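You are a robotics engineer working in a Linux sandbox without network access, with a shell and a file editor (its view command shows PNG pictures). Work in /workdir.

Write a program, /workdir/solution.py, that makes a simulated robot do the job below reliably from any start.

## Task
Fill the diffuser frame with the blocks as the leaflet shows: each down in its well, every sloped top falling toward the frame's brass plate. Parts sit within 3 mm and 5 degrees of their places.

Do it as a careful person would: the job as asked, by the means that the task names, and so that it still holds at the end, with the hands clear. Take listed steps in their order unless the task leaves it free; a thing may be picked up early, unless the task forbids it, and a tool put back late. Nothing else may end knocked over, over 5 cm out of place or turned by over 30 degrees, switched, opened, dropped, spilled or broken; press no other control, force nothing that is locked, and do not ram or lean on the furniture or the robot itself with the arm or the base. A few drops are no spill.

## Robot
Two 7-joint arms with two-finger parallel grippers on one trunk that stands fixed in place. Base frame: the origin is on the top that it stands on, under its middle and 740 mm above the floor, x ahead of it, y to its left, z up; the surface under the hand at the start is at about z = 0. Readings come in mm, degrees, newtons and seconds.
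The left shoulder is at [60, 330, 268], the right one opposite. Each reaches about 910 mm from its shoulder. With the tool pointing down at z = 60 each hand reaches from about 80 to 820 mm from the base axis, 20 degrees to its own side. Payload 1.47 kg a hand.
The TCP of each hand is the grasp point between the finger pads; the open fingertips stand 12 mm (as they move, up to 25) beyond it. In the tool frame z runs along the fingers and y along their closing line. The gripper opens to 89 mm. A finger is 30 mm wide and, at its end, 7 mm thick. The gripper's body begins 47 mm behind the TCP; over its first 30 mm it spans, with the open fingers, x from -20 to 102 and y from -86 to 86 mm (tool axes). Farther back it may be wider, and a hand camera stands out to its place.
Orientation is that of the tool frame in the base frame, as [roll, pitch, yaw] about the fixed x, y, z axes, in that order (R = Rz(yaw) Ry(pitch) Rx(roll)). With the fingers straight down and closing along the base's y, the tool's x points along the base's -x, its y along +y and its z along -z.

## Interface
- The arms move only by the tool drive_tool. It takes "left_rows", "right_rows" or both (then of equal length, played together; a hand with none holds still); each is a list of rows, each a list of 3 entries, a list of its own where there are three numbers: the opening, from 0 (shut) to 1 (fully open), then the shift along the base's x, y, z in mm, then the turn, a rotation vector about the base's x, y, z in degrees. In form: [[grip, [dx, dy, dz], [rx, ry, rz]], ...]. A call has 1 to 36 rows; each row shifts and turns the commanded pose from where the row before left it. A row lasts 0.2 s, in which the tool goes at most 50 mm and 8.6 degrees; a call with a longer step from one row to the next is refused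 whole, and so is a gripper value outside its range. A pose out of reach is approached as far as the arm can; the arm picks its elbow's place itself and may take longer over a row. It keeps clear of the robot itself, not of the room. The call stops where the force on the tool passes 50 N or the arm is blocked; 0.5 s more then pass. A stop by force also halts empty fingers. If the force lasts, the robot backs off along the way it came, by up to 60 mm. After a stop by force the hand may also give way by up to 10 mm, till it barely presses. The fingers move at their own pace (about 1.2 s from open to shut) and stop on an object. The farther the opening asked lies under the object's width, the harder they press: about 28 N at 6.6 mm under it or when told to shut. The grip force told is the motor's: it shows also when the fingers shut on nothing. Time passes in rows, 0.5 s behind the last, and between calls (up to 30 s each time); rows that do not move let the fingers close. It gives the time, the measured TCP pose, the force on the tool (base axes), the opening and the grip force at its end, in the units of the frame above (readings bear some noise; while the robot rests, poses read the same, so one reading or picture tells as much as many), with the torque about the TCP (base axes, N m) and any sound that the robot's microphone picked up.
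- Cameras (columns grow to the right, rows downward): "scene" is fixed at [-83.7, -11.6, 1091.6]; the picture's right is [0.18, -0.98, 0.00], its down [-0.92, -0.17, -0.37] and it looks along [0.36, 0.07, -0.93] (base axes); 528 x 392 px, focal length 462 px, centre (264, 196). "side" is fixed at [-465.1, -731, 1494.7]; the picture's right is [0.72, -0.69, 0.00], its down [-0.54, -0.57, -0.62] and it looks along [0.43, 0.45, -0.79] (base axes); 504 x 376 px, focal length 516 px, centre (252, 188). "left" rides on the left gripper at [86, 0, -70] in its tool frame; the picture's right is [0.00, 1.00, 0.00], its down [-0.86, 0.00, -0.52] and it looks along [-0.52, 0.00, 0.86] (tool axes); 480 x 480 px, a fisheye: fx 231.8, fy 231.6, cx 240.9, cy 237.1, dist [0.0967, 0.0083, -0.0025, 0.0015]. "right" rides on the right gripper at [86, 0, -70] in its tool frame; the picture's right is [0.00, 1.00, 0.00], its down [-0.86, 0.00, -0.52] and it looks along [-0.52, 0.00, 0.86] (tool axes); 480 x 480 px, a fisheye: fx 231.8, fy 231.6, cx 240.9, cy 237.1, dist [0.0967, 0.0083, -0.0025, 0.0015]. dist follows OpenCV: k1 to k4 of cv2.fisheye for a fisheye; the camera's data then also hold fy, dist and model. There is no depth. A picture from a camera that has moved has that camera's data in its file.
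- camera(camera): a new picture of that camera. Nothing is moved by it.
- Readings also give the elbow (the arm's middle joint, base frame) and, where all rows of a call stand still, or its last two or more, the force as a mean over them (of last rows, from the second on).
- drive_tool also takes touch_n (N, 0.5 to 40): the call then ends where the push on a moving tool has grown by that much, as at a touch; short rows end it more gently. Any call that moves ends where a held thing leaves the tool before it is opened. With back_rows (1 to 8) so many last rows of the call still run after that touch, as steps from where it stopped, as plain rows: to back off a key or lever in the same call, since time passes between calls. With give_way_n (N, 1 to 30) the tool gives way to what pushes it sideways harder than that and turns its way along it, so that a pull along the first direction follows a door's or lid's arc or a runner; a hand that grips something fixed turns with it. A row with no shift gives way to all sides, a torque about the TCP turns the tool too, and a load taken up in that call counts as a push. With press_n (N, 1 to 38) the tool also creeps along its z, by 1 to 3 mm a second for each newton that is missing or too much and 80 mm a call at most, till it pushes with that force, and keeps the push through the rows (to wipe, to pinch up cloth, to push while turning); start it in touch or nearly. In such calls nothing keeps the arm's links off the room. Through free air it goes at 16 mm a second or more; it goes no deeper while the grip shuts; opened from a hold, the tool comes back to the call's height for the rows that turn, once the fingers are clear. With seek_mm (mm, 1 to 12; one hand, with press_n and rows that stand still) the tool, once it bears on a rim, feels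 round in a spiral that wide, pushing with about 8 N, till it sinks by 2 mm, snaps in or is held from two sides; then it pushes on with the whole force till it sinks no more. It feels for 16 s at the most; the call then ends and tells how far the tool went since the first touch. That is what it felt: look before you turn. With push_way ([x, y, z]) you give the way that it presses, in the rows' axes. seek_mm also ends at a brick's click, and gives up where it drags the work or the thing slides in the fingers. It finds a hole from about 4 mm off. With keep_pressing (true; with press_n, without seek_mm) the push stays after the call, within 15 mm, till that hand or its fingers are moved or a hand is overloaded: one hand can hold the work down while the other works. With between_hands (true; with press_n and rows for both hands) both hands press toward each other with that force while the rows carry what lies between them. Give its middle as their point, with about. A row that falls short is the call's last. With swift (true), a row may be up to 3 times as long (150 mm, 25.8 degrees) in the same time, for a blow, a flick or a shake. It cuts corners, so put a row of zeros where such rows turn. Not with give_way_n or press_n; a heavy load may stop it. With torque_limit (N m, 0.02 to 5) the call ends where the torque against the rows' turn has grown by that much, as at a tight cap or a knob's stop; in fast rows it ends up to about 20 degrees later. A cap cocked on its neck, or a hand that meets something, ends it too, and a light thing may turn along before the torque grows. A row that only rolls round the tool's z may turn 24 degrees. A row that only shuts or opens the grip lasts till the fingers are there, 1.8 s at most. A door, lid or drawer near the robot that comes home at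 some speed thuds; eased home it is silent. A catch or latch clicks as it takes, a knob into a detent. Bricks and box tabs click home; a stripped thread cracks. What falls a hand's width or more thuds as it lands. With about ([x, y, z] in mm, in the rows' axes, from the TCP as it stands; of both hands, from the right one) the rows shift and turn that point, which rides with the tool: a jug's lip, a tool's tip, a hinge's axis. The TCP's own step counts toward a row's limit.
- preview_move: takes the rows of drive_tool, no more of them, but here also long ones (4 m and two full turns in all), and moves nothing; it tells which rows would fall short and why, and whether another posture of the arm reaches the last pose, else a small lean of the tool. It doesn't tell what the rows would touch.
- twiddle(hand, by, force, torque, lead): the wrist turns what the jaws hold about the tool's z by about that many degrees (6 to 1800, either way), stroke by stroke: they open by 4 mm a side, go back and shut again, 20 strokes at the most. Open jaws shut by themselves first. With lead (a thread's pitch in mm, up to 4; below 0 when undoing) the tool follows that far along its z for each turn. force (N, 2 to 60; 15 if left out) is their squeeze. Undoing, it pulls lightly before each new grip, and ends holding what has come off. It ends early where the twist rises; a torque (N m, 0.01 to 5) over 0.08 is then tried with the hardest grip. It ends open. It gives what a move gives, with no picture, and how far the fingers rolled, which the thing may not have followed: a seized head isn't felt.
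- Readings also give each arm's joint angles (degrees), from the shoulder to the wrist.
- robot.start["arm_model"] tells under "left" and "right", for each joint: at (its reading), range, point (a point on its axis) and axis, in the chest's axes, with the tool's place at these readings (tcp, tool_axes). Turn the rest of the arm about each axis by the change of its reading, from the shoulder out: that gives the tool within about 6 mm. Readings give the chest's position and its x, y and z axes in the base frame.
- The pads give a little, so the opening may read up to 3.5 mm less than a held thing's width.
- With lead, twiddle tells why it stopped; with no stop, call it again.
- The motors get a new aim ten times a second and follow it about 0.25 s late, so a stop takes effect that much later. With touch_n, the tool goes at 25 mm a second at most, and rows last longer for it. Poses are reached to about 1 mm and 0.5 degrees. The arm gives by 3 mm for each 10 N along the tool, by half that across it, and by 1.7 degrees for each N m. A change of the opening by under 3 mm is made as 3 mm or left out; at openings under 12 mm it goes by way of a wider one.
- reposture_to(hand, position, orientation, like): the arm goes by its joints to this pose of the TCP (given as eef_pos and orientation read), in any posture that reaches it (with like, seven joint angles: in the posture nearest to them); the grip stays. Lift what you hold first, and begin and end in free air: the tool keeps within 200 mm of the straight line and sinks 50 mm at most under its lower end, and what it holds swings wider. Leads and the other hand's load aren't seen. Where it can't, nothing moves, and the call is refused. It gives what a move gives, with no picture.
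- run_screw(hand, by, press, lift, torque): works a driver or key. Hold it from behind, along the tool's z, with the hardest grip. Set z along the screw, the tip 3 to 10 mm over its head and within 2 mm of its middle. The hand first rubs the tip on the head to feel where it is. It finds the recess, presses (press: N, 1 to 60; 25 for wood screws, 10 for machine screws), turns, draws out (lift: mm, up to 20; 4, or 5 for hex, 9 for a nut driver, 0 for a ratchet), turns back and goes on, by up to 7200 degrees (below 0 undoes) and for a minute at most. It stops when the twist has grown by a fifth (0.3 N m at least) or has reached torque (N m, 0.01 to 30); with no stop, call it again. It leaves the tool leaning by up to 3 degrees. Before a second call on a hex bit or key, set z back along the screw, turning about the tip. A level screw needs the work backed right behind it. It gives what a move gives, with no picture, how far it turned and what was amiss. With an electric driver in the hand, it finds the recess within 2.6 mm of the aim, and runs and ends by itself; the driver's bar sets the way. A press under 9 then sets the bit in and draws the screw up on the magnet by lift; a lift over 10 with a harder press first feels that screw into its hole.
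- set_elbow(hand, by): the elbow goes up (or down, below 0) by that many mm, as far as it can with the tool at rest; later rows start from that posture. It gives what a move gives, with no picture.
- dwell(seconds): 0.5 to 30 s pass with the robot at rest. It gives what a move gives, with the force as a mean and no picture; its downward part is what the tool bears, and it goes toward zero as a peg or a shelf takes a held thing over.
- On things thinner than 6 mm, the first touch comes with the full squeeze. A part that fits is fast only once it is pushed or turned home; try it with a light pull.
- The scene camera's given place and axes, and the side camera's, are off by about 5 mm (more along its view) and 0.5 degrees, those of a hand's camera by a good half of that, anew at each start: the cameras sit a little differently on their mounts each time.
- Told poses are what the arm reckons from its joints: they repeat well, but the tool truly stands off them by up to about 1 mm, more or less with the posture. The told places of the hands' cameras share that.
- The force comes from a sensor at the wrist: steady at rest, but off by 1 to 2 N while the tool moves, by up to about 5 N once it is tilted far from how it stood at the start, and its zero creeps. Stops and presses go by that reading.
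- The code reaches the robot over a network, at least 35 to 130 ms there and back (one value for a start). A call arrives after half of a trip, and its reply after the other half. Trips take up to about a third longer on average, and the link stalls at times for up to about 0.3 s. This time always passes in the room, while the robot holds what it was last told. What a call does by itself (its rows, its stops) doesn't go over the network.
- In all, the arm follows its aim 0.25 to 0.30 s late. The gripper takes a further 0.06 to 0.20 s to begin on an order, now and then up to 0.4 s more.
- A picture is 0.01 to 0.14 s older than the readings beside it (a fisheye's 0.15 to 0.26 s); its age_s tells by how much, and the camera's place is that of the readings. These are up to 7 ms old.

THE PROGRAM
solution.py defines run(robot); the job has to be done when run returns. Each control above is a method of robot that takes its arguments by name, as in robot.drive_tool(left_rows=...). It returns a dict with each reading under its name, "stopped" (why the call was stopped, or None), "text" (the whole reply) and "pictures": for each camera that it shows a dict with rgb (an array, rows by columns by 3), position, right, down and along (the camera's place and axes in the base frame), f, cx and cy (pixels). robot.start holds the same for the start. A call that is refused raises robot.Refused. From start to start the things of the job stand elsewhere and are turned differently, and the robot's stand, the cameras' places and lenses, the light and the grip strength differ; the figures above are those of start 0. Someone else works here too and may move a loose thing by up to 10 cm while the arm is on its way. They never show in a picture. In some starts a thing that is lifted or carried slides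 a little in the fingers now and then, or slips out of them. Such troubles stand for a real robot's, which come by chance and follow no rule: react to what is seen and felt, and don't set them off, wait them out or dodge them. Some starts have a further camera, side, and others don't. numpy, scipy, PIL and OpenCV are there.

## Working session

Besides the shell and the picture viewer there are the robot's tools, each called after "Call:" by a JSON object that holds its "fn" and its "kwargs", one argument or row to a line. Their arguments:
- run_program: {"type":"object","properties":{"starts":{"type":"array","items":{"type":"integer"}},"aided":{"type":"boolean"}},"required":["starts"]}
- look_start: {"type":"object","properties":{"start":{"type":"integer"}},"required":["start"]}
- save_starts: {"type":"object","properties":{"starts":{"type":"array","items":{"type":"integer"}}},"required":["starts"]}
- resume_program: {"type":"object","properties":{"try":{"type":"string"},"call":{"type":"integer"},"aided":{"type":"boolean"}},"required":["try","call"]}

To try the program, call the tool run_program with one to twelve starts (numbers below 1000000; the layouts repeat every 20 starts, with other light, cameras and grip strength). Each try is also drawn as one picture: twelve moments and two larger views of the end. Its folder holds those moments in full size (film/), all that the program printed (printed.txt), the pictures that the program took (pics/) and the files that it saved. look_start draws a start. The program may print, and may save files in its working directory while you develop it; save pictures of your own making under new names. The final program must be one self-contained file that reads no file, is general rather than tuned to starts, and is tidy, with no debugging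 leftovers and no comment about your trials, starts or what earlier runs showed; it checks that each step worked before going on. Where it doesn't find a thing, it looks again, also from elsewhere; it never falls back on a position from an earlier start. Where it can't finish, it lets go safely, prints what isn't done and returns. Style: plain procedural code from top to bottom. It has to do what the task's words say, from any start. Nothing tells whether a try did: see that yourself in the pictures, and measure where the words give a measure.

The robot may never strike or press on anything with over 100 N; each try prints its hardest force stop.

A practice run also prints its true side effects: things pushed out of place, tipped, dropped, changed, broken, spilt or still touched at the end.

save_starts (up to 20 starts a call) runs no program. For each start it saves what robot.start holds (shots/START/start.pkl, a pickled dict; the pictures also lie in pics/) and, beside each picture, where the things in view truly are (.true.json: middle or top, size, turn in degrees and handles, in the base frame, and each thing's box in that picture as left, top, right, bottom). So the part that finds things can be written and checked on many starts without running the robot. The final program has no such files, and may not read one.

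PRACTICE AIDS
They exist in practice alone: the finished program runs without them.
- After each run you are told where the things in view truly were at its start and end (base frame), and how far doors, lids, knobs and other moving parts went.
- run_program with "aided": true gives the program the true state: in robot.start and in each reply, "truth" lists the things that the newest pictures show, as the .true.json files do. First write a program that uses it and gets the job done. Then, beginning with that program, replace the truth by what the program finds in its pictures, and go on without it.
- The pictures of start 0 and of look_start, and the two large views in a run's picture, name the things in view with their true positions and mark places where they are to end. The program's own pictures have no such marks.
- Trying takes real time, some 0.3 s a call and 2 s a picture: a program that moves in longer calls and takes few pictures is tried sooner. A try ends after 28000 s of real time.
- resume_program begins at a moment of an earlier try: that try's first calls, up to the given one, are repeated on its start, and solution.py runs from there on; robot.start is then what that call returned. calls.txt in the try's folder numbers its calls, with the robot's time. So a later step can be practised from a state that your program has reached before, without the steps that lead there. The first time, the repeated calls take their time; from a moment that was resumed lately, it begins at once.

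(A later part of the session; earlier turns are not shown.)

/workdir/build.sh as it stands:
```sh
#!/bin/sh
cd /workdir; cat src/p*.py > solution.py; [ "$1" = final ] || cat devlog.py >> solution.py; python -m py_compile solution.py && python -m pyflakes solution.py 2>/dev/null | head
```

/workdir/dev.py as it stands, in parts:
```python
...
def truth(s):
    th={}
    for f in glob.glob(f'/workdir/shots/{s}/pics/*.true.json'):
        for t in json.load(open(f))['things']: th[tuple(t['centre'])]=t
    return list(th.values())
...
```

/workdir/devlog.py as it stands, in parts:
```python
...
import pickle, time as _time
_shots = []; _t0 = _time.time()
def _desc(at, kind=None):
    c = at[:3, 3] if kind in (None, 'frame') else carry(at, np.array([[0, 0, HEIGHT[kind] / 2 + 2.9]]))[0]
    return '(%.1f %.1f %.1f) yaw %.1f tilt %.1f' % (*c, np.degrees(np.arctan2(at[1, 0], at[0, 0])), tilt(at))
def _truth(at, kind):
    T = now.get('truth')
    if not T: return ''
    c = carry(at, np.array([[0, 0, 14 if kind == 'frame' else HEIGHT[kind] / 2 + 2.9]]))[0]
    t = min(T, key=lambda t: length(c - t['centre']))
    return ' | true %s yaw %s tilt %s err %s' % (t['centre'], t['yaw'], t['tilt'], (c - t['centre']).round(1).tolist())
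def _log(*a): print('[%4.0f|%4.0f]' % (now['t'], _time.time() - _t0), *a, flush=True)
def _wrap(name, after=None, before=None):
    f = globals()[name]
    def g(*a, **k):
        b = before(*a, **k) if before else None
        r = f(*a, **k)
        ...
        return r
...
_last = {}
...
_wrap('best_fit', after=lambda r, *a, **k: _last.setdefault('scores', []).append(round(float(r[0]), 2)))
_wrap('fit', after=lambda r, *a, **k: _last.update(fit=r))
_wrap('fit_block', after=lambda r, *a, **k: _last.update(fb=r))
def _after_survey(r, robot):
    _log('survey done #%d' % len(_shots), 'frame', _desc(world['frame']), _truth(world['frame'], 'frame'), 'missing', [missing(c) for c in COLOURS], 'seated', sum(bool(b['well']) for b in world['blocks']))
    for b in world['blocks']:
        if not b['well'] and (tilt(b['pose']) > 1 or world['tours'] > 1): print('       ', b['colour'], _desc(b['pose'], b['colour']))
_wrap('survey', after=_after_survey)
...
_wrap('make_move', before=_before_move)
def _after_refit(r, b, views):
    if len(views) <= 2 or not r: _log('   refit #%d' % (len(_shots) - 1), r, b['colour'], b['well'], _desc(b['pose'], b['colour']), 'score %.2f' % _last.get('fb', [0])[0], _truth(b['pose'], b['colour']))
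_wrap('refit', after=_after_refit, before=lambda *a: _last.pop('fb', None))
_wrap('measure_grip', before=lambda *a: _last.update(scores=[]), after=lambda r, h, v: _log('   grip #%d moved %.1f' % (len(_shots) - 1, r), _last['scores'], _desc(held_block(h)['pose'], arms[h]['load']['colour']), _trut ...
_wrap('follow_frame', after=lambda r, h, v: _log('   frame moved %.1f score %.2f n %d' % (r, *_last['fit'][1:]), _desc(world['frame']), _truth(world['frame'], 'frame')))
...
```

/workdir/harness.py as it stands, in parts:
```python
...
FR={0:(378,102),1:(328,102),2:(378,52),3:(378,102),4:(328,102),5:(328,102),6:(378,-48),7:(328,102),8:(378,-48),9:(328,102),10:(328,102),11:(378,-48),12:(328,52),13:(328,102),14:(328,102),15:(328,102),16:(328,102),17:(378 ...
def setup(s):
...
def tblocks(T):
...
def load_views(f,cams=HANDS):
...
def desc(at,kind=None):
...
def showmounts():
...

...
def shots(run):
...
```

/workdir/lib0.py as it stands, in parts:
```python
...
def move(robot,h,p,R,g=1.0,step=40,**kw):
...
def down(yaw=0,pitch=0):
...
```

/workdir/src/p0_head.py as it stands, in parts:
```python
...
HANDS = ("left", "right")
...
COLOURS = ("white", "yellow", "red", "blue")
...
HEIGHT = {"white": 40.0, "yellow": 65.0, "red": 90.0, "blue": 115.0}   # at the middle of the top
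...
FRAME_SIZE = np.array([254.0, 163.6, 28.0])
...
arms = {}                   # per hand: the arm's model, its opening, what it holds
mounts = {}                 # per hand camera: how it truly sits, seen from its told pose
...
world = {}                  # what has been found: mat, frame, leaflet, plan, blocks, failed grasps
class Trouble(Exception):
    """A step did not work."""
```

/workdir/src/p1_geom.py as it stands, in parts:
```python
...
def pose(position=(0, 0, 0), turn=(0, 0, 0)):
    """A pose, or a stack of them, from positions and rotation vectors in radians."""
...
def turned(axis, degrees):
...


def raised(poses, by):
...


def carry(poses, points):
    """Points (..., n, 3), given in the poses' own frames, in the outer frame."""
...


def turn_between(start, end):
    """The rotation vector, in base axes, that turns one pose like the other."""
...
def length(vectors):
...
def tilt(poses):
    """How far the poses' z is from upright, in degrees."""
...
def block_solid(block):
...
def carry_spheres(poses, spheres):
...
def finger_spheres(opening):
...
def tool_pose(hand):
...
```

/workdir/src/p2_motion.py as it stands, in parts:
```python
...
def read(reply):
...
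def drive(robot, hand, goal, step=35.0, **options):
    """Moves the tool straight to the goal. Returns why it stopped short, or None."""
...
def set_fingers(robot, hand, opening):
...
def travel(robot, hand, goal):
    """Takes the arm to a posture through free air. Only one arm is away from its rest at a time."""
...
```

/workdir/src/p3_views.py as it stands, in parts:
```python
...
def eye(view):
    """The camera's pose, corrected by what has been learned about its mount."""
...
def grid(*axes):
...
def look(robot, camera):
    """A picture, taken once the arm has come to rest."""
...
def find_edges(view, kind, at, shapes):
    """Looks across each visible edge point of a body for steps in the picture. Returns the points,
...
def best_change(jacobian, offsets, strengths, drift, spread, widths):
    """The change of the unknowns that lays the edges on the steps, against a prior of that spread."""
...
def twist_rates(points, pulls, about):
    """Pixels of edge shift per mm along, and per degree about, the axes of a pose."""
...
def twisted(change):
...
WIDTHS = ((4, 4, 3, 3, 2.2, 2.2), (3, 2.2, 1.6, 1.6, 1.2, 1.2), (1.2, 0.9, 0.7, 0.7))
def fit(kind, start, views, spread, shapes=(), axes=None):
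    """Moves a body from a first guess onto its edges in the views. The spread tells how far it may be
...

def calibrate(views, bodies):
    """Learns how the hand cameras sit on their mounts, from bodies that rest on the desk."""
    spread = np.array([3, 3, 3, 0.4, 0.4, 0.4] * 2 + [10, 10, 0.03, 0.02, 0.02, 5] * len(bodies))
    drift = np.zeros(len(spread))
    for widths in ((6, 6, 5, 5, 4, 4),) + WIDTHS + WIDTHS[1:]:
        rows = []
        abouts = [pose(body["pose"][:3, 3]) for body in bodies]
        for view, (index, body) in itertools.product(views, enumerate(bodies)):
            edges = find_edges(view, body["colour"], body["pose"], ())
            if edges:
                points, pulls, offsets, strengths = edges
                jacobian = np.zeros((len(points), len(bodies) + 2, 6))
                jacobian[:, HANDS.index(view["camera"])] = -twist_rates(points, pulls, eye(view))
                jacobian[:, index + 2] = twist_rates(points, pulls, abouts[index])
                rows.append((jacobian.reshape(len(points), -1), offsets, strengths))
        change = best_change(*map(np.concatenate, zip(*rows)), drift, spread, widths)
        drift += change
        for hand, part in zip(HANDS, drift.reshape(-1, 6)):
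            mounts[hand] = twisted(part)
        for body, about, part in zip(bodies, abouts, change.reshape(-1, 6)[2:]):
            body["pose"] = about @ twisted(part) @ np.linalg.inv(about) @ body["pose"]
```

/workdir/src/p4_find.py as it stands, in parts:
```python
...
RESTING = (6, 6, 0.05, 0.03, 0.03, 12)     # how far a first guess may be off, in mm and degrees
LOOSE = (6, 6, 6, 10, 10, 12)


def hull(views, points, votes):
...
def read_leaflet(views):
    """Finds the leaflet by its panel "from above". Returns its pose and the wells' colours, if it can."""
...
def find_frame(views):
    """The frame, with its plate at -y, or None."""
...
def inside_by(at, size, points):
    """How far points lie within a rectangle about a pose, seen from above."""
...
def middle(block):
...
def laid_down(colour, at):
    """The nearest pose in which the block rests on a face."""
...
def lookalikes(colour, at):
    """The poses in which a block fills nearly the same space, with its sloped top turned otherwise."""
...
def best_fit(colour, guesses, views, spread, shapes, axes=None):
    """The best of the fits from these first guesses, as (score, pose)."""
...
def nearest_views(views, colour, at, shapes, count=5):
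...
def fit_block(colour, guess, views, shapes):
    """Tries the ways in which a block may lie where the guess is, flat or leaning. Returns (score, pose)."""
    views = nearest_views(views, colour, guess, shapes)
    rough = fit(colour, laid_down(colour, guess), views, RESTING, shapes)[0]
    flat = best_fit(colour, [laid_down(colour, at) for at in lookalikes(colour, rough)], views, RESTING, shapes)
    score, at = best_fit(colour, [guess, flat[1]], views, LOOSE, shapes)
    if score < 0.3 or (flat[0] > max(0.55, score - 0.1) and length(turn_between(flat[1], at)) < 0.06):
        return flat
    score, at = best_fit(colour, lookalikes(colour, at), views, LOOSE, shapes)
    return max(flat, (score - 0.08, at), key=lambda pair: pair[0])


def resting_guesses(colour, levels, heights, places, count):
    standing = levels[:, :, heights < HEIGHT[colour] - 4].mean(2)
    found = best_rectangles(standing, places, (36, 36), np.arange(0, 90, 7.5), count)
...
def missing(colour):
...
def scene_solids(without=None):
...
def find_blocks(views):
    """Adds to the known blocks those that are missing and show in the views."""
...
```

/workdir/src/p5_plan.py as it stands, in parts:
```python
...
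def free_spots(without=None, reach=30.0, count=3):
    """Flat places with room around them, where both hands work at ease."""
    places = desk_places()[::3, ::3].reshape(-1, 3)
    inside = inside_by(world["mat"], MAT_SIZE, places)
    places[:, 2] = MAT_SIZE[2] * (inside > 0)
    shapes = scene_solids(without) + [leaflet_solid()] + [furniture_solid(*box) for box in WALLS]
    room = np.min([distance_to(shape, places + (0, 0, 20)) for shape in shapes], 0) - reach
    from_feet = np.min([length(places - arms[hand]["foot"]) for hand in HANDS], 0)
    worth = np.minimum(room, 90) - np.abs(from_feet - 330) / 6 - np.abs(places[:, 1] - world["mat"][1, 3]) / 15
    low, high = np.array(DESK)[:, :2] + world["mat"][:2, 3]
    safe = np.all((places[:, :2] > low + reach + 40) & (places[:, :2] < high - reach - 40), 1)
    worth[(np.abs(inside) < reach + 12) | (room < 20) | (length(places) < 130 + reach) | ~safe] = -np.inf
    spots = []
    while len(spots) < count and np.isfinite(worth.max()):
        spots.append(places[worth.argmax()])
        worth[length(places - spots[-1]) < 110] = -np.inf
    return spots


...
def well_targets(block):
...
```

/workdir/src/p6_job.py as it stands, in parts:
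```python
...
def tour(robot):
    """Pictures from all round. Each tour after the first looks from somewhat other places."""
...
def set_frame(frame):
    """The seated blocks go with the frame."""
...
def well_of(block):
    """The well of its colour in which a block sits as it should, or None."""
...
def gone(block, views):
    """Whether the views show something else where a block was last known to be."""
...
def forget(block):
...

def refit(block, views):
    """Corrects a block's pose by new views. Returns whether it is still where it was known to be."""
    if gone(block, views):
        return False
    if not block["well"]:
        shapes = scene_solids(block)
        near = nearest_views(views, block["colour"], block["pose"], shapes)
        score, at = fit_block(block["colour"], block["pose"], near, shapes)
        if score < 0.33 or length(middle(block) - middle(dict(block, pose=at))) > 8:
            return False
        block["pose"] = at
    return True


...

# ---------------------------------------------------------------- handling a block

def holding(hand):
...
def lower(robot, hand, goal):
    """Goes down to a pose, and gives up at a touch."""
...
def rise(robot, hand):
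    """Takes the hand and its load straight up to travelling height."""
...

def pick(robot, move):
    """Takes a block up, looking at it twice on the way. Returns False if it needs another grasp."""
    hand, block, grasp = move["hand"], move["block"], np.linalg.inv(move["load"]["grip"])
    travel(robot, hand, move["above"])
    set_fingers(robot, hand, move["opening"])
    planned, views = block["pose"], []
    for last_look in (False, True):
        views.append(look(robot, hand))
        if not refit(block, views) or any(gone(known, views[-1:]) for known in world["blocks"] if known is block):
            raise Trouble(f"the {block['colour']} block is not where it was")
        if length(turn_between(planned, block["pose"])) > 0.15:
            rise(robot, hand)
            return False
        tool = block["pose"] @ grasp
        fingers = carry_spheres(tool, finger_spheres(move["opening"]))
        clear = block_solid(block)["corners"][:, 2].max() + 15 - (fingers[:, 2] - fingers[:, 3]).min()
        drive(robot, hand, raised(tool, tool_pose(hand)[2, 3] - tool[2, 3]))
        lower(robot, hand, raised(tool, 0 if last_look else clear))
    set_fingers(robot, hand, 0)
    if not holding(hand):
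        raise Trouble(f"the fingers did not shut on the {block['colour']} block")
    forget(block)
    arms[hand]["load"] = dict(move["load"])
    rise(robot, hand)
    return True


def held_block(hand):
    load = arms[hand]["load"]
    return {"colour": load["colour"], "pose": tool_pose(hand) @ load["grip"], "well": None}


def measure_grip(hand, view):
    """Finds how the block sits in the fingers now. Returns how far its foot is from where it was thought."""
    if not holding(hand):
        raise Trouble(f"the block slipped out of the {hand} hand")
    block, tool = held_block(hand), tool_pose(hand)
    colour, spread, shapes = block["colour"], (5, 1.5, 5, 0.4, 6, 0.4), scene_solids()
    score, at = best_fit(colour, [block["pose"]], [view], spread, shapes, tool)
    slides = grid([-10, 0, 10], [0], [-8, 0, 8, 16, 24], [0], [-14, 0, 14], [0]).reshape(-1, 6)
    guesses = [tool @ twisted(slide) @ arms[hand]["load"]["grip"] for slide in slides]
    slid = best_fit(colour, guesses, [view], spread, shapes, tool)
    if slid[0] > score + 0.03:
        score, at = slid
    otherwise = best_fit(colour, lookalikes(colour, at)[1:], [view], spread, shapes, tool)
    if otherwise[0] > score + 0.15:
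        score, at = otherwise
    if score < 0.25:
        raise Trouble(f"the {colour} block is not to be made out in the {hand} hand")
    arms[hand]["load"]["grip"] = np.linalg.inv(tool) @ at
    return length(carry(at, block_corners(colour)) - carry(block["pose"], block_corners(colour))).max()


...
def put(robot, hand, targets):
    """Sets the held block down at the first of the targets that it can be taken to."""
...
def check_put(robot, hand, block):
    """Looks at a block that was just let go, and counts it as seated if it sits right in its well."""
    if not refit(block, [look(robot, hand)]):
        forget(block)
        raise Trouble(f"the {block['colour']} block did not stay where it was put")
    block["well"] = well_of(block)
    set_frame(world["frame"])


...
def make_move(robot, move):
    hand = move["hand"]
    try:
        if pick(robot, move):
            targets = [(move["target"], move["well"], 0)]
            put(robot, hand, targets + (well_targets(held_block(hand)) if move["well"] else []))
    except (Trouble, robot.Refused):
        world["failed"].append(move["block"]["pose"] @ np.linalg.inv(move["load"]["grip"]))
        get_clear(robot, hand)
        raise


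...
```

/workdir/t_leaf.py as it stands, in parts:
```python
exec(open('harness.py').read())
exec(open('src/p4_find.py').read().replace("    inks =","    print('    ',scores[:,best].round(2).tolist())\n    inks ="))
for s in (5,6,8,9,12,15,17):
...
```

View /tmp/m.png

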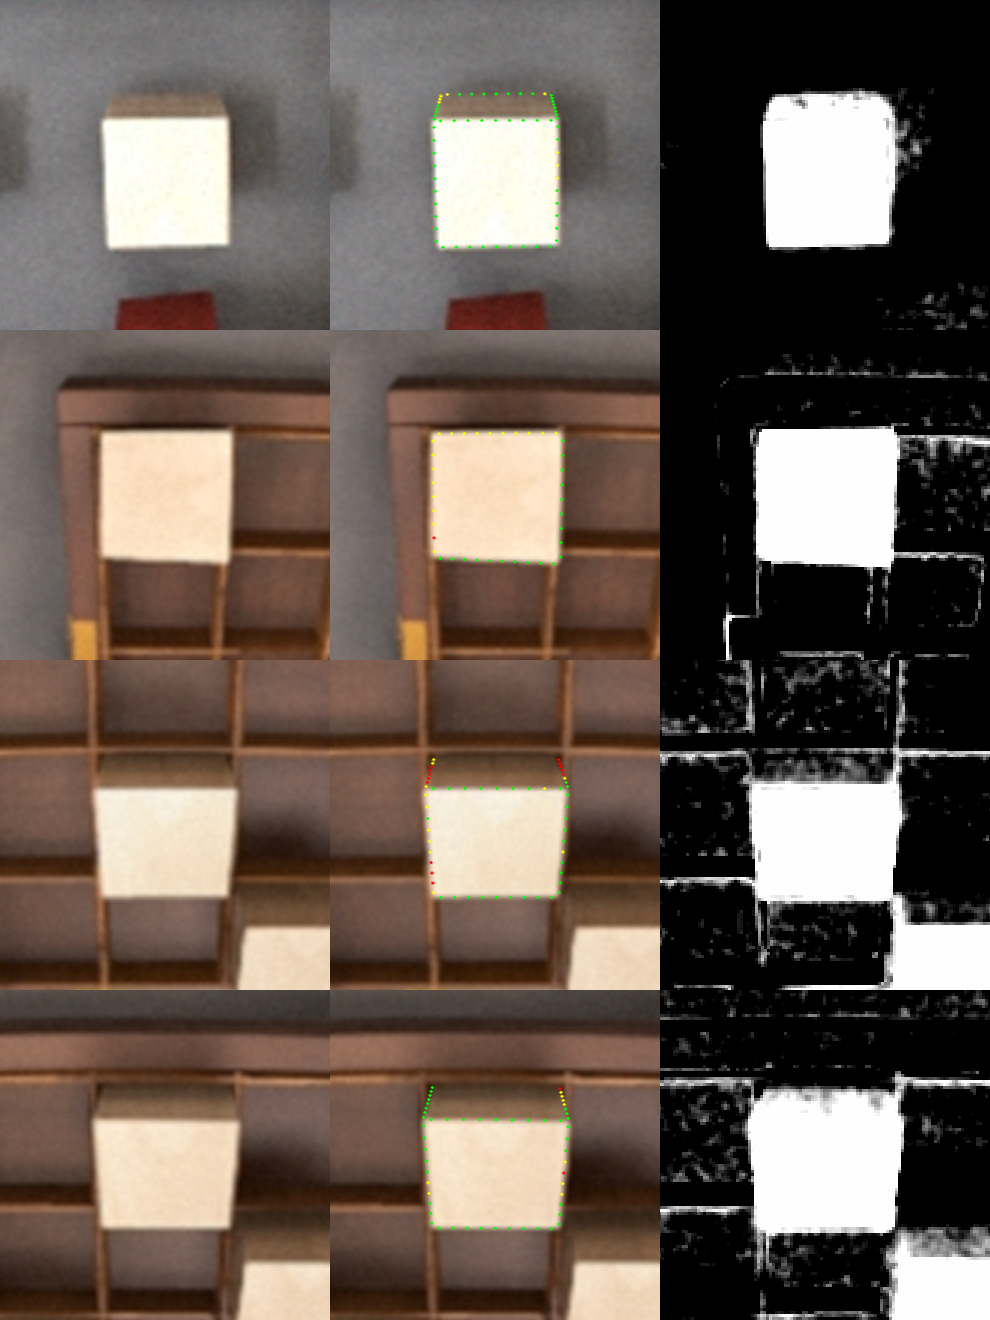

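```bash
cd /workdir; python - <<'EOF'
p='src/p6_job.py'; s=open(p).read()
a=s.index("def refit("); b=s.index("# ---------------------------------------------------------------- handling")
s=s[:a]+'''def confirm(block, views):
    """Whether new views show a block where it was known to be, with its top sloping as it did.
    Corrects the pose of a loose block by them."""
    colour, shapes = block["colour"], scene_solids(block)
    views = nearest_views(views, colour, block["pose"], shapes)
    at, score, count = fit(colour, block["pose"], views, CLOSE, shapes)
    rolled = best_fit(colour, block["pose"] @ turned("z", [90, 180, 270]), views, CLOSE, shapes)[0]
    if gone(block, views) or (count > 20 and score < max(0.25, rolled - 0.1)):
        return False
    if not block["well"]:
        block["pose"] = at
    return True


def find_again(block, views):
    """Whether a loose block is still about where it was, in whatever way it lies there."""
    score, block["pose"] = fit_block(block["colour"], block["pose"], views, scene_solids(block))
    return score > 0.33 and not gone(block, views)


def survey(robot):
    """Finds the frame, the leaflet's plan and the blocks, or checks what is known of them."""
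    for _ in range(3):
        views = tour(robot)
        frame = find_frame(views)
        if frame is None:
            continue
        set_frame(frame)
        if "plan" not in world:
            calibrate(views)
            guesses = world["mat"] @ pose(grid([-12, 0, 12], [-12, 0, 12], [0]).reshape(-1, 3))
            world["mat"] = best_fit("mat", guesses, views, RESTING, ())[1]
            world.update(read_leaflet(views))
            if "plan" not in world:
                continue
            find_blocks(views)
            calibrate(views)
        for block in world["blocks"]:
            if not (confirm if block["well"] else find_again)(block, views):
                forget(block)
        if any(map(missing, COLOURS)):
            find_blocks(views)
        for block in world["blocks"]:
            block["well"] = block["well"] or well_of(block)
        if not any(map(missing, COLOURS)):
            return
    if "plan" not in world:
        raise Trouble("the frame and the leaflet are not to be seen")


'''+s[b:]
a=s.index("def pick("); b=s.index("def held_block(")
s=s[:a]+'''def pick(robot, move):
    """Takes a block up, looking at it and its neighbours twice on the way down."""
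    hand, block, grasp = move["hand"], move["block"], np.linalg.inv(move["load"]["grip"])
    near = [known for known in world["blocks"] if not known["well"] and length(middle(known) - middle(block)) < 170]
    travel(robot, hand, move["above"])
    set_fingers(robot, hand, move["opening"])
    views = []
    for last_look in (False, True):
        views.append(look(robot, hand))
        if any(gone(known, views[-1:]) for known in near) or not confirm(block, views):
            raise Trouble(f"the {block['colour']} block or one near it is not where it was")
        tool = block["pose"] @ grasp
        fingers = carry_spheres(tool, finger_spheres(move["opening"]))
        clear = block_solid(block)["corners"][:, 2].max() + 15 - (fingers[:, 2] - fingers[:, 3]).min()
        drive(robot, hand, raised(tool, tool_pose(hand)[2, 3] - tool[2, 3]))
        lower(robot, hand, raised(tool, 0 if last_look else clear))
    set_fingers(robot, hand, 0)
    if not holding(hand):
        raise Trouble(f"the fingers did not shut on the {block['colour']} block")
    forget(block)
    arms[hand]["load"] = dict(move["load"])
    rise(robot, hand)


'''+s[b:]
s=s.replace("if not refit(block, [look(robot, hand)]):","if not confirm(block, [look(robot, hand)]):")
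s=s.replace('''        if pick(robot, move):
            targets = [(move["target"], move["well"], 0)]
            put(robot, hand, targets + (well_targets(held_block(hand)) if move["well"] else []))
''','''        pick(robot, move)
        targets = [(move["target"], move["well"], 0)]
        put(robot, hand, targets + (well_targets(held_block(hand)) if move["well"] else []))
''')
s=s.replace("otherwise[0] > score + 0.15","otherwise[0] > score + 0.07")
open(p,'w').write(s)

p='src/p4_find.py'; s=open(p).read()
s=s.replace('''LOOSE = (6, 6, 6, 10, 10, 12)
''','''LOOSE = (6, 6, 6, 10, 10, 12)
CLOSE = (3, 3, 0.05, 0.03, 0.03, 5)
''')
s=s.replace('''    score, at = best_fit(colour, lookalikes(colour, at), views, LOOSE, shapes)
    return max(flat, (score - 0.08, at), key=lambda pair: pair[0])
''','''    score, at = best_fit(colour, lookalikes(colour, at), views, LOOSE, shapes)
    if score - 0.08 < flat[0]:
        return flat
    level = laid_down(colour, at)
    return score - 0.08, level if length(turn_between(level, at)) < 0.04 and abs(level[2, 3] - at[2, 3]) < 5 else at
''')
open(p,'w').write(s)

p='src/p3_views.py'; s=open(p).read()
a=s.index("def calibrate(")
s=s[:a]+'''def calibrate(views):
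    """Learns how the hand cameras sit on their mounts, from the frame and the blocks that stand upright."""
    frame = {"colour": "frame", "pose": world["frame"]}
    bodies = [frame] + [block for block in world["blocks"] if tilt(block["pose"]) < 0.5]
    spread = np.array([3, 3, 3, 0.4, 0.4, 0.4] * 2 + [10, 10, 0.01, 0.01, 0.01, 5] * len(bodies))
    drift = np.zeros(len(spread))
    for index, hand in enumerate(HANDS):
        mount = mounts.get(hand, np.eye(4))
        drift[6 * index:6 * index + 6] = *mount[:3, 3], *np.degrees(turn_between(np.eye(4), mount))
    for widths in WIDTHS[1:] * 2 if mounts else ((6, 6, 5, 5, 4, 4),) + WIDTHS + WIDTHS[1:]:
        rows = []
        abouts = [pose(body["pose"][:3, 3]) for body in bodies]
        for index, body in enumerate(bodies):
            shapes = [block_solid(block) for block in world["blocks"] if block is not body]
            for view in views:
                edges = find_edges(view, body["colour"], body["pose"], shapes)
                if edges:
                    points, pulls, offsets, strengths = edges
                    jacobian = np.zeros((len(points), len(bodies) + 2, 6))
                    jacobian[:, HANDS.index(view["camera"])] = -twist_rates(points, pulls, eye(view))
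                    jacobian[:, index + 2] = twist_rates(points, pulls, abouts[index])
                    rows.append((jacobian.reshape(len(points), -1), offsets, strengths))
        change = best_change(*map(np.concatenate, zip(*rows)), drift, spread, widths)
        drift += change
        for hand, part in zip(HANDS, drift.reshape(-1, 6)):
            mounts[hand] = twisted(part)
        for body, about, part in zip(bodies, abouts, change.reshape(-1, 6)[2:]):
            body["pose"] = about @ twisted(part) @ np.linalg.inv(about) @ body["pose"]
    world["frame"] = frame["pose"]


'''
open(p,'w').write(s)
p='src/p5_plan.py'; s=open(p).read()
s=s.replace("    worth = np.minimum(room, 90) - np.abs(from_feet - 330) / 6 - np.abs(places[:, 1] - world[\"mat\"][1, 3]) / 15\n","    worth = np.minimum(room, 90) - np.abs(from_feet - 330) / 6 - np.abs(places[:, 1] - world[\"mat\"][1, 3]) / 15\n    worth += 25 * (inside > 0)\n")
open(p,'w').write(s)
p='devlog.py'; s=open(p).read()
a=s.index("def _after_refit"); b=s.index("_wrap('measure_grip'")
s=s[:a]+'''def _after_confirm(r, b, views):
    if len(views) <= 2 or not r: _log('   confirm #%d' % (len(_shots) - 1), r, b['colour'], b['well'] and tuple(map(int, b['well'])), _desc(b['pose'], b['colour']), 'score %.2f n %d' % _last['fits'][0], 'rolled', _last['scores'], _truth(b['pose'], b['colour']))
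_wrap('confirm', after=_after_confirm, before=lambda *a: _last.update(scores=[], fits=[]))
_wrap('gone', after=lambda r, b, v: r and _log('   GONE #%d' % (len(_shots) - 1), b['colour'], _desc(b['pose'], b['colour']), _truth(b['pose'], b['colour'])))
_wrap('find_again', after=lambda r, b, v: r or _log('   not found again', b['colour'], _desc(b['pose'], b['colour']), _last['fb'][0], _truth(b['pose'], b['colour'])))
'''+s[b:]
s=s.replace("_last.update(fit=r))","(_last.update(fit=r), _last.setdefault('fits', []).append(r[1:])))")
s=s.replace("if not b['well'] and (tilt(b['pose']) > 1 or world['tours'] > 1): print('       ', b['colour'], _desc(b['pose'], b['colour']))","if not b['well'] and (tilt(b['pose']) > 1 or inside_by(world['frame'], FRAME_SIZE, middle(b)[None])[0] > -20): print('       ', b['colour'], _desc(b['pose'], b['colour']), _truth(b['pose'], b['colour']))")
open(p,'w').write(s)
EOF
cat > t_find.py <<'EOF'
exec(open('harness.py').read())
def match(T):
    T=tblocks(T); E=[]
    for b in world['blocks']:
        c=carry(b['pose'],np.array([[0,0,HEIGHT[b['colour']]/2+2.9]]))[0]
        t=min(T,key=lambda t:length(c-t['t']['centre'])); e=c-t['t']['centre']; E.append(e)
        dy=(np.degrees(np.arctan2(b['pose'][1,0],b['pose'][0,0]))-t['t']['yaw']+180)%360-180
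        bad=length(e)>3.5 or t['colour']!=b['colour'] or abs(tilt(b['pose'])-t['tilt'])>4 or (t['tilt']<45 and abs(dy)>4)
        if bad: print('   ','BAD' if bad else '   ',b['colour'],desc(b['pose'],b['colour']),t['t']['centre'],t['t']['yaw'],t['tilt'],e.round(1))
    print('    missing',[missing(c) for c in COLOURS],'rms',np.sqrt(np.mean(np.square(E),0)).round(2).tolist(),'max',np.abs(E).max(0))
if __name__=='__main__':
  for s in map(int,sys.argv[1:]):
    setup(s); mounts.clear(); t=time.time()
    V=load_views(glob.glob(f'runs/00[56]_start{s}/shots.pkl')[0]); t1=time.time()
    F=find_frame(V); print(s,FR[s],desc(F),time.time()-t1); world['frame']=F
    calibrate(V); print('   ',desc(world['frame'])); showmounts()
    t1=time.time(); find_blocks(V); print('   blocks',time.time()-t1); match(dev.truth(s))
    t1=time.time(); calibrate(V); print('   ',desc(world['frame']),time.time()-t1); showmounts()
    t1=time.time(); print([find_again(b,V) for b in world['blocks']].count(False),time.time()-t1); match(dev.truth(s))
EOF
(python t_find.py 5 6 8 9 > /tmp/a.txt 2>&1 & OMP_NUM_THREADS=1 python t_find.py 12 15 17 > /tmp/b.txt 2>&1; wait); cat /tmp/a.txt /tmp/b.txt
```

```text
5 (328, 102)   328.3   102.9    7.7 yaw   -89.9 tilt   0.1 1.3886420726776123
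      327.5   102.7    7.7 yaw   -90.0 tilt   0.1
  mount left [2.4, 1.73, -3.62] [-0.0, -0.14, 0.5]
  mount right [2.75, 0.3, 0.86] [-0.19, -0.26, -0.4]
   blocks 23.2096848487854
    missing [0, 0, 0, 0] rms [1.29, 1.04, 0.36] max [2.1 2.  0.6]
      327.5   102.7    7.7 yaw   -90.0 tilt   0.1 2.942366600036621
  mount left [2.87, 1.09, -4.18] [-0.17, -0.21, 0.4]
  mount right [2.21, 0.67, 0.71] [-0.16, -0.18, -0.34]
0 10.66468358039856
    missing [0, 0, 0, 0] rms [1.33, 1.14, 0.36] max [1.9 2.1 0.6]
6 (378, -48)   378.9   -48.8    8.0 yaw   -90.1 tilt   0.0 0.9280781745910645
      379.2   -48.6    8.0 yaw   -89.9 tilt   0.0
  mount left [2.39, -2.22, -0.2] [-0.49, -0.11, -0.54]
  mount right [-0.92, -0.76, -2.16] [-0.69, -0.01, -0.23]
   blocks 14.996065378189087
    missing [0, 0, 0, 0] rms [0.72, 0.98, 0.39] max [1.2 1.8 0.6]
      379.3   -48.6    8.0 yaw   -89.9 tilt   0.0 3.0102405548095703
  mount left [1.09, -0.07, 0.25] [-0.08, 0.1, -0.35]
  mount right [-1.17, 0.51, -1.8] [-0.45, 0.04, -0.23]
0 12.049011945724487
    missing [0, 0, 0, 0] rms [0.74, 1.12, 0.41] max [1.4 1.8 0.8]
8 (378, -48)   379.5   -48.0    7.7 yaw   -90.1 tilt   0.1 0.8701322078704834
      379.0   -48.7    7.7 yaw   -90.0 tilt   0.1
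  mount left [2.68, 0.25, -1.61] [0.05, -0.01, -0.16]
  mount right [-0.29, 0.74, -3.5] [-0.29, -0.18, -0.37]
   blocks 17.4359233379364
    missing [0, 0, 0, 0] rms [0.76, 0.98, 0.4] max [1.8 1.6 0.6]
      379.1   -48.7    7.7 yaw   -90.0 tilt   0.0 3.1316230297088623
  mount left [2.45, 0.46, -1.94] [0.05, 0.06, -0.15]
  mount right [-0.79, 1.4, -3.49] [-0.2, -0.13, -0.28]
0 11.105136394500732
    missing [0, 0, 0, 0] rms [0.66, 0.99, 0.39] max [1.9 1.5 0.6]
9 (328, 102)   329.2   102.9    8.0 yaw   -90.0 tilt   0.0 1.0406827926635742
      328.1   102.4    8.0 yaw   -90.0 tilt   0.0
  mount left [1.33, 0.11, 1.25] [0.07, 0.17, 0.57]
  mount right [3.07, -3.4, -2.89] [-0.65, -0.07, -0.18]
   blocks 19.508594274520874
    missing [0, 0, 0, 0] rms [0.77, 0.88, 0.36] max [1.3 2.  0.6]
      328.3   102.5    8.0 yaw   -89.9 tilt   0.0 2.381477117538452
  mount left [1.71, -0.7, 0.87] [-0.1, 0.09, 0.41]
  mount right [3.12, -2.25, -2.86] [-0.47, -0.08, -0.18]
0 13.390355825424194
    missing [0, 0, 0, 0] rms [0.91, 0.99, 0.36] max [1.6 1.6 0.6]
12 (328, 52)   328.9    51.5    8.1 yaw   -90.2 tilt   0.0 1.1676452159881592
      328.9    51.6    8.1 yaw   -90.0 tilt   0.0
  mount left [-1.47, -1.11, 2.32] [-0.03, 0.26, 0.05]
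  mount right [-2.58, 0.65, -2.04] [0.02, 0.38, -0.16]
   blocks 25.975460529327393
    missing [0, 0, 0, 0] rms [0.65, 0.68, 0.39] max [1.4 1.1 0.6]
      328.8    51.7    8.1 yaw   -90.0 tilt   0.0 3.1578803062438965
  mount left [-1.08, -2.3, 1.97] [-0.3, 0.21, -0.06]
  mount right [-1.06, -0.19, -2.75] [-0.2, 0.11, -0.3]
0 11.187082290649414
    missing [0, 0, 0, 0] rms [0.68, 0.72, 0.39] max [2.  1.5 0.6]
15 (328, 102)   329.0   101.7    8.0 yaw   -89.8 tilt   0.0 1.0946166515350342
      328.8   101.6    8.0 yaw   -90.0 tilt   0.0
  mount left [0.72, -0.69, 1.24] [0.18, -0.17, 0.41]
  mount right [0.54, -1.33, -2.32] [-0.4, 0.12, 0.01]
   blocks 16.916826963424683
    missing [0, 0, 0, 0] rms [0.36, 0.42, 0.42] max [0.7 0.8 0.6]
      328.8   101.7    8.0 yaw   -89.9 tilt   0.0 2.9931867122650146
  mount left [1.18, -0.95, 1.28] [0.12, -0.23, 0.3]
  mount right [0.91, -0.24, -2.34] [-0.21, 0.08, -0.05]
0 11.03097414970398
    missing [0, 0, 0, 0] rms [0.57, 0.42, 0.42] max [1.1 0.7 0.6]
17 (378, 102)   378.3   101.4    8.1 yaw   -90.1 tilt   0.0 1.0314252376556396
      378.4   101.1    8.1 yaw   -90.1 tilt   0.0
  mount left [-1.57, -0.59, 2.54] [0.2, 0.01, 0.12]
  mount right [0.0, 0.14, 0.05] [-0.26, -0.1, -0.29]
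   blocks 28.49139404296875
    BAD blue   138.2  -105.4   20.0 yaw    85.0 tilt  90.0 [142.0, -103.0, 20.0] 89.0 90 [-3.7 -2.5  0. ]
    BAD yellow   162.2   519.1   16.4 yaw   112.0 tilt  89.0 [163.0, 516.0, 20.0] 112.0 90 [-0.7  3.1 -3.6]
    missing [0, 0, 0, 0] rms [1.06, 1.58, 1.0] max [3.7 3.1 3.6]
      378.4   101.2    8.1 yaw   -90.1 tilt   0.0 2.774360418319702
  mount left [-1.7, -2.43, 2.24] [-0.19, 0.09, 0.0]
  mount right [-0.07, -0.32, -0.03] [-0.37, -0.1, -0.22]
0 12.466176986694336
    missing [0, 0, 0, 0] rms [0.5, 1.28, 0.35] max [1.5 2.3 0.6]
```

```bash
cd /workdir; python - <<'EOF'
p='devlog.py'; s=open(p).read()
s=s.replace("_shots = []; _t0 = _time.time()\n","""_shots = []; _t0 = _time.time(); _print = print
def print(*a, **k):
    with open('log.txt', 'a') as f: _print(*a, file=f)
    if str(a[0]).startswith(('All', 'Not done', 'Stopped')): _print(*a)
""")
open(p,'w').write(s)
EOF
./build.sh
```

```text
(no output)
```

Call:
{"fn": "run_program", "kwargs": {
  "starts": [0,5,12,9],
  "aided": true
}}

```text
start 0: the program ran to its end; ended at 1334 s after 818 calls; force stops 0; side effects: none; picture: runs/010_start0/film.png
truly, at the start (base frame, mm): diffuser block middle [274.0, -93.0, 31.0], turned -94.0 degrees; diffuser block middle [369.0, 382.0, 44.0], turned 89.0 degrees; diffuser block middle [369.0, -178.0, 56.0], turned 6.0 degrees; diffuser block middle [369.0, 297.0, 31.0], turned -175.0 degrees; diffuser block middle [369.0, -263.0, 44.0], turned -90.0 degrees; diffuser block middle [464.0, -93.0, 44.0], turned 2.0 degrees; diffuser block middle [245.0, -308.0, 69.0], turned 31.0 degrees; diffuser block middle [274.0, 382.0, 31.0], turned -93.0 degrees; diffuser block middle [464.0, 382.0, 69.0],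 turned -6.0 degrees; diffuser block middle [464.0, -178.0, 56.0], turned -177.0 degrees; diffuser block middle [369.0, 467.0, 56.0], turned -94.0 degrees; diffuser block middle [274.0, 297.0, 31.0], turned -174.0 degrees; diffuser block middle [137.0, -149.0, 20.0], turned 174.0 degrees; diffuser block middle [249.0, 577.0, 20.0], turned 6.0 degrees; diffuser block middle [369.0, -93.0, 31.0], turned -180.0 degrees; diffuser frame middle [378.0, 102.0, 22.0], turned -90.0 degrees
truly, at the end (base frame, mm): diffuser block middle [333.0, 57.0, 43.0], turned -90.0 degrees; diffuser block middle [334.0, 147.0, 56.0], turned -90.0 degrees; diffuser block middle [379.0, 11.0, 68.0], turned -90.0 degrees; diffuser block middle [333.0, 192.0, 43.0], turned -90.0 degrees; diffuser block middle [334.0, 12.0, 56.0], turned -90.0 degrees; diffuser block middle [378.0, 193.0, 56.0], turned -90.0 degrees; diffuser block middle [379.0, 57.0, 81.0], turned -90.0 degrees; diffuser block middle [424.0, 12.0, 43.0], turned -89.0 degrees; diffuser block middle [379.0, 148.0, 81.0], turned -90.0 degrees; diffuser block middle [333.0, 101.0, 68.0], turned -90.0 degrees; diffuser block middle [424.0, 193.0, 68.0], turned -90.0 degrees; diffuser block middle [424.0, 148.0, 43.0], turned -90.0 degrees; diffuser block middle [425.0, 102.0, 81.0], turned -90.0 degrees; diffuser block middle [424.0, 57.0, 56.0], turned -90.0 degrees; diffuser block middle [378.0, 102.0, 43.0], turned -90.0 degrees; diffuser frame middle [378.0, 102.0, 22.0], turned -90.0 degrees
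All blocks are in their wells.

start 5: the program ran to its end; ended at 2752 s after 1803 calls; force stops 0; side effects: none; picture: runs/010_start5/film.png
truly, at the start (base frame, mm): diffuser block middle [224.0, -93.0, 31.0], turned -94.0 degrees; diffuser block middle [319.0, 382.0, 44.0], turned 89.0 degrees; diffuser block middle [319.0, -178.0, 56.0], turned 6.0 degrees; diffuser block middle [319.0, 297.0, 31.0], turned -175.0 degrees; diffuser block middle [319.0, -263.0, 44.0], turned -90.0 degrees; diffuser block middle [414.0, -93.0, 44.0], turned 2.0 degrees; diffuser block middle [77.0, -204.0, 61.0], turned -112.0 degrees; diffuser block middle [224.0, 382.0, 31.0], turned -93.0 degrees; diffuser block middle [414.0, 382.0, 69.0], turned -6.0 degrees; diffuser block middle [414.0, -178.0, 56.0], turned -177.0 degrees; diffuser block middle [154.0, 584.0, 20.0], turned -153.0 degrees; diffuser block middle [224.0, 297.0, 31.0], turned -174.0 degrees; diffuser block middle [85.0, -155.0, 20.0], turned 147.0 degrees; diffuser block middle [124.0, 438.0, 20.0], turned -64.0 degrees; diffuser block middle [319.0, -93.0, 31.0], turned -180.0 degrees; diffuser leaflet middle [584.0, 133.0, 133.0], turned -90.0 degrees
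truly, at the end (base frame, mm): diffuser block middle [283.0, 56.0, 43.0], turned -90.0 degrees; diffuser block middle [284.0, 147.0, 56.0], turned -90.0 degrees; diffuser block middle [319.0, -178.0, 56.0], turned 6.0 degrees; diffuser block middle [283.0, 192.0, 43.0], turned -90.0 degrees; diffuser block middle [284.0, 12.0, 56.0], turned -90.0 degrees; diffuser block middle [329.0, 193.0, 56.0], turned -89.0 degrees; diffuser block middle [77.0, -204.0, 61.0], turned -112.0 degrees; diffuser block middle [329.0, 102.0, 43.0], turned -90.0 degrees; diffuser block middle [414.0, 382.0, 69.0], turned -6.0 degrees; diffuser block middle [414.0, -178.0, 56.0], turned -177.0 degrees; diffuser block middle [154.0, 584.0, 20.0], turned -153.0 degrees; diffuser block middle [374.0, 147.0, 43.0], turned -90.0 degrees; diffuser block middle [85.0, -155.0, 20.0], turned 147.0 degrees; diffuser block middle [270.0, 448.0, 28.0], turned -90.0 degrees; diffuser block middle [375.0, 12.0, 43.0], turned -90.0 degrees; diffuser frame middle [329.0, 102.0, 22.0], turned -90.0 degrees
Not done: these blocks are not in their wells: 1 yellow, 3 red, 3 blue.

start 12: the program ran to its end; ended at 1127 s after 702 calls; force stops 0; side effects: none; picture: runs/010_start12/film.png
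truly, at the start (base frame, mm): diffuser block middle [224.0, -143.0, 31.0], turned -94.0 degrees; diffuser block middle [192.0, 394.0, 44.0], turned 173.0 degrees; diffuser block middle [319.0, -228.0, 56.0], turned 6.0 degrees; diffuser block middle [319.0, 247.0, 31.0], turned -175.0 degrees; diffuser block middle [319.0, -313.0, 44.0], turned -90.0 degrees; diffuser block middle [420.0, -129.0, 44.0], turned -52.0 degrees; diffuser block middle [13.0, -227.0, 61.0], turned -139.0 degrees; diffuser block middle [224.0, 332.0, 31.0], turned -93.0 degrees; diffuser block middle [414.0, 332.0, 69.0], turned -6.0 degrees; diffuser block middle [104.0, -91.0, 20.0], turned 59.0 degrees; diffuser block middle [319.0, 417.0, 56.0], turned -94.0 degrees; diffuser block middle [224.0, 247.0, 31.0], turned -174.0 degrees; diffuser block middle [87.0, -147.0, 20.0], turned 38.0 degrees; diffuser block middle [195.0, 462.0, 44.0], turned -54.0 degrees; diffuser block middle [319.0, -143.0, 31.0], turned -180.0 degrees; diffuser leaflet middle [582.0, 45.0, 133.0], turned -90.0 degrees
truly, at the end (base frame, mm): diffuser block middle [284.0, 7.0, 43.0], turned -90.0 degrees; diffuser block middle [329.0, 143.0, 56.0], turned -90.0 degrees; diffuser block middle [329.0, -38.0, 68.0], turned -90.0 degrees; diffuser block middle [284.0, 142.0, 43.0], turned -90.0 degrees; diffuser block middle [284.0, -38.0, 56.0], turned -90.0 degrees; diffuser block middle [375.0, 8.0, 56.0], turned -90.0 degrees; diffuser block middle [374.0, 53.0, 81.0], turned -90.0 degrees; diffuser block middle [329.0, 52.0, 43.0], turned -90.0 degrees; diffuser block middle [330.0, 98.0, 81.0], turned -90.0 degrees; diffuser block middle [284.0, 52.0, 68.0], turned -90.0 degrees; diffuser block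 middle [374.0, 142.0, 68.0], turned -90.0 degrees; diffuser block middle [374.0, 98.0, 43.0], turned -90.0 degrees; diffuser block middle [330.0, 8.0, 81.0], turned -90.0 degrees; diffuser block middle [284.0, 97.0, 56.0], turned -90.0 degrees; diffuser block middle [375.0, -38.0, 43.0], turned -90.0 degrees
All blocks are in their wells.

start 9: the program ran to its end; ended at 1287 s after 764 calls; force stops 0; side effects: none; picture: runs/010_start9/film.png
truly, at the start (base frame, mm): diffuser block middle [224.0, -93.0, 31.0], turned -94.0 degrees; diffuser block middle [319.0, 382.0, 44.0], turned 89.0 degrees; diffuser block middle [319.0, -178.0, 56.0], turned 6.0 degrees; diffuser block middle [319.0, 297.0, 31.0], turned -175.0 degrees; diffuser block middle [122.0, -2.0, 20.0], turned -118.0 degrees; diffuser block middle [431.0, -70.0, 44.0], turned -70.0 degrees; diffuser block middle [74.0, -207.0, 20.0], turned 6.0 degrees; diffuser block middle [224.0, 382.0, 31.0], turned -93.0 degrees; diffuser block middle [414.0, 382.0, 69.0], turned -6.0 degrees; diffuser block middle [414.0, -178.0, 56.0], turned -177.0 degrees; diffuser block middle [319.0, 467.0, 56.0], turned -94.0 degrees; diffuser block middle [224.0, 297.0, 31.0], turned -174.0 degrees; diffuser block middle [283.0, -351.0, 61.0], turned 167.0 degrees; diffuser block middle [168.0, 515.0, 44.0], turned 92.0 degrees; diffuser block middle [319.0, -93.0, 31.0], turned -180.0 degrees; diffuser leaflet middle [574.0, 102.0, 133.0], turned -90.0 degrees
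truly, at the end (base frame, mm): diffuser block middle [283.0, 56.0, 43.0], turned -90.0 degrees; diffuser block middle [284.0, 148.0, 56.0], turned -90.0 degrees; diffuser block middle [329.0, 12.0, 68.0], turned -90.0 degrees; diffuser block middle [374.0, 147.0, 43.0], turned -90.0 degrees; diffuser block middle [284.0, 12.0, 56.0], turned -90.0 degrees; diffuser block middle [374.0, 58.0, 56.0], turned -90.0 degrees; diffuser block middle [375.0, 103.0, 81.0], turned -90.0 degrees; diffuser block middle [329.0, 102.0, 43.0], turned -89.0 degrees; diffuser block middle [329.0, 147.0, 81.0], turned -90.0 degrees; diffuser block middle [284.0, 102.0, 68.0], turned -89.0 degrees; diffuser block middle [374.0, 193.0, 68.0], turned -89.0 degrees; diffuser block middle [284.0, 192.0, 43.0], turned -90.0 degrees; diffuser block middle [329.0, 57.0, 81.0], turned -90.0 degrees; diffuser block middle [328.0, 193.0, 56.0], turned -90.0 degrees; diffuser block middle [375.0, 11.0, 43.0], turned -90.0 degrees; diffuser frame middle [329.0, 102.0, 22.0], turned -90.0 degrees
truly, parts that move: teal mailer right front ear turns from 90 (shut) to 0 (open) degrees: -0 at the start, -0 to -0 on the way, -0 at the end
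All blocks are in their wells.
```

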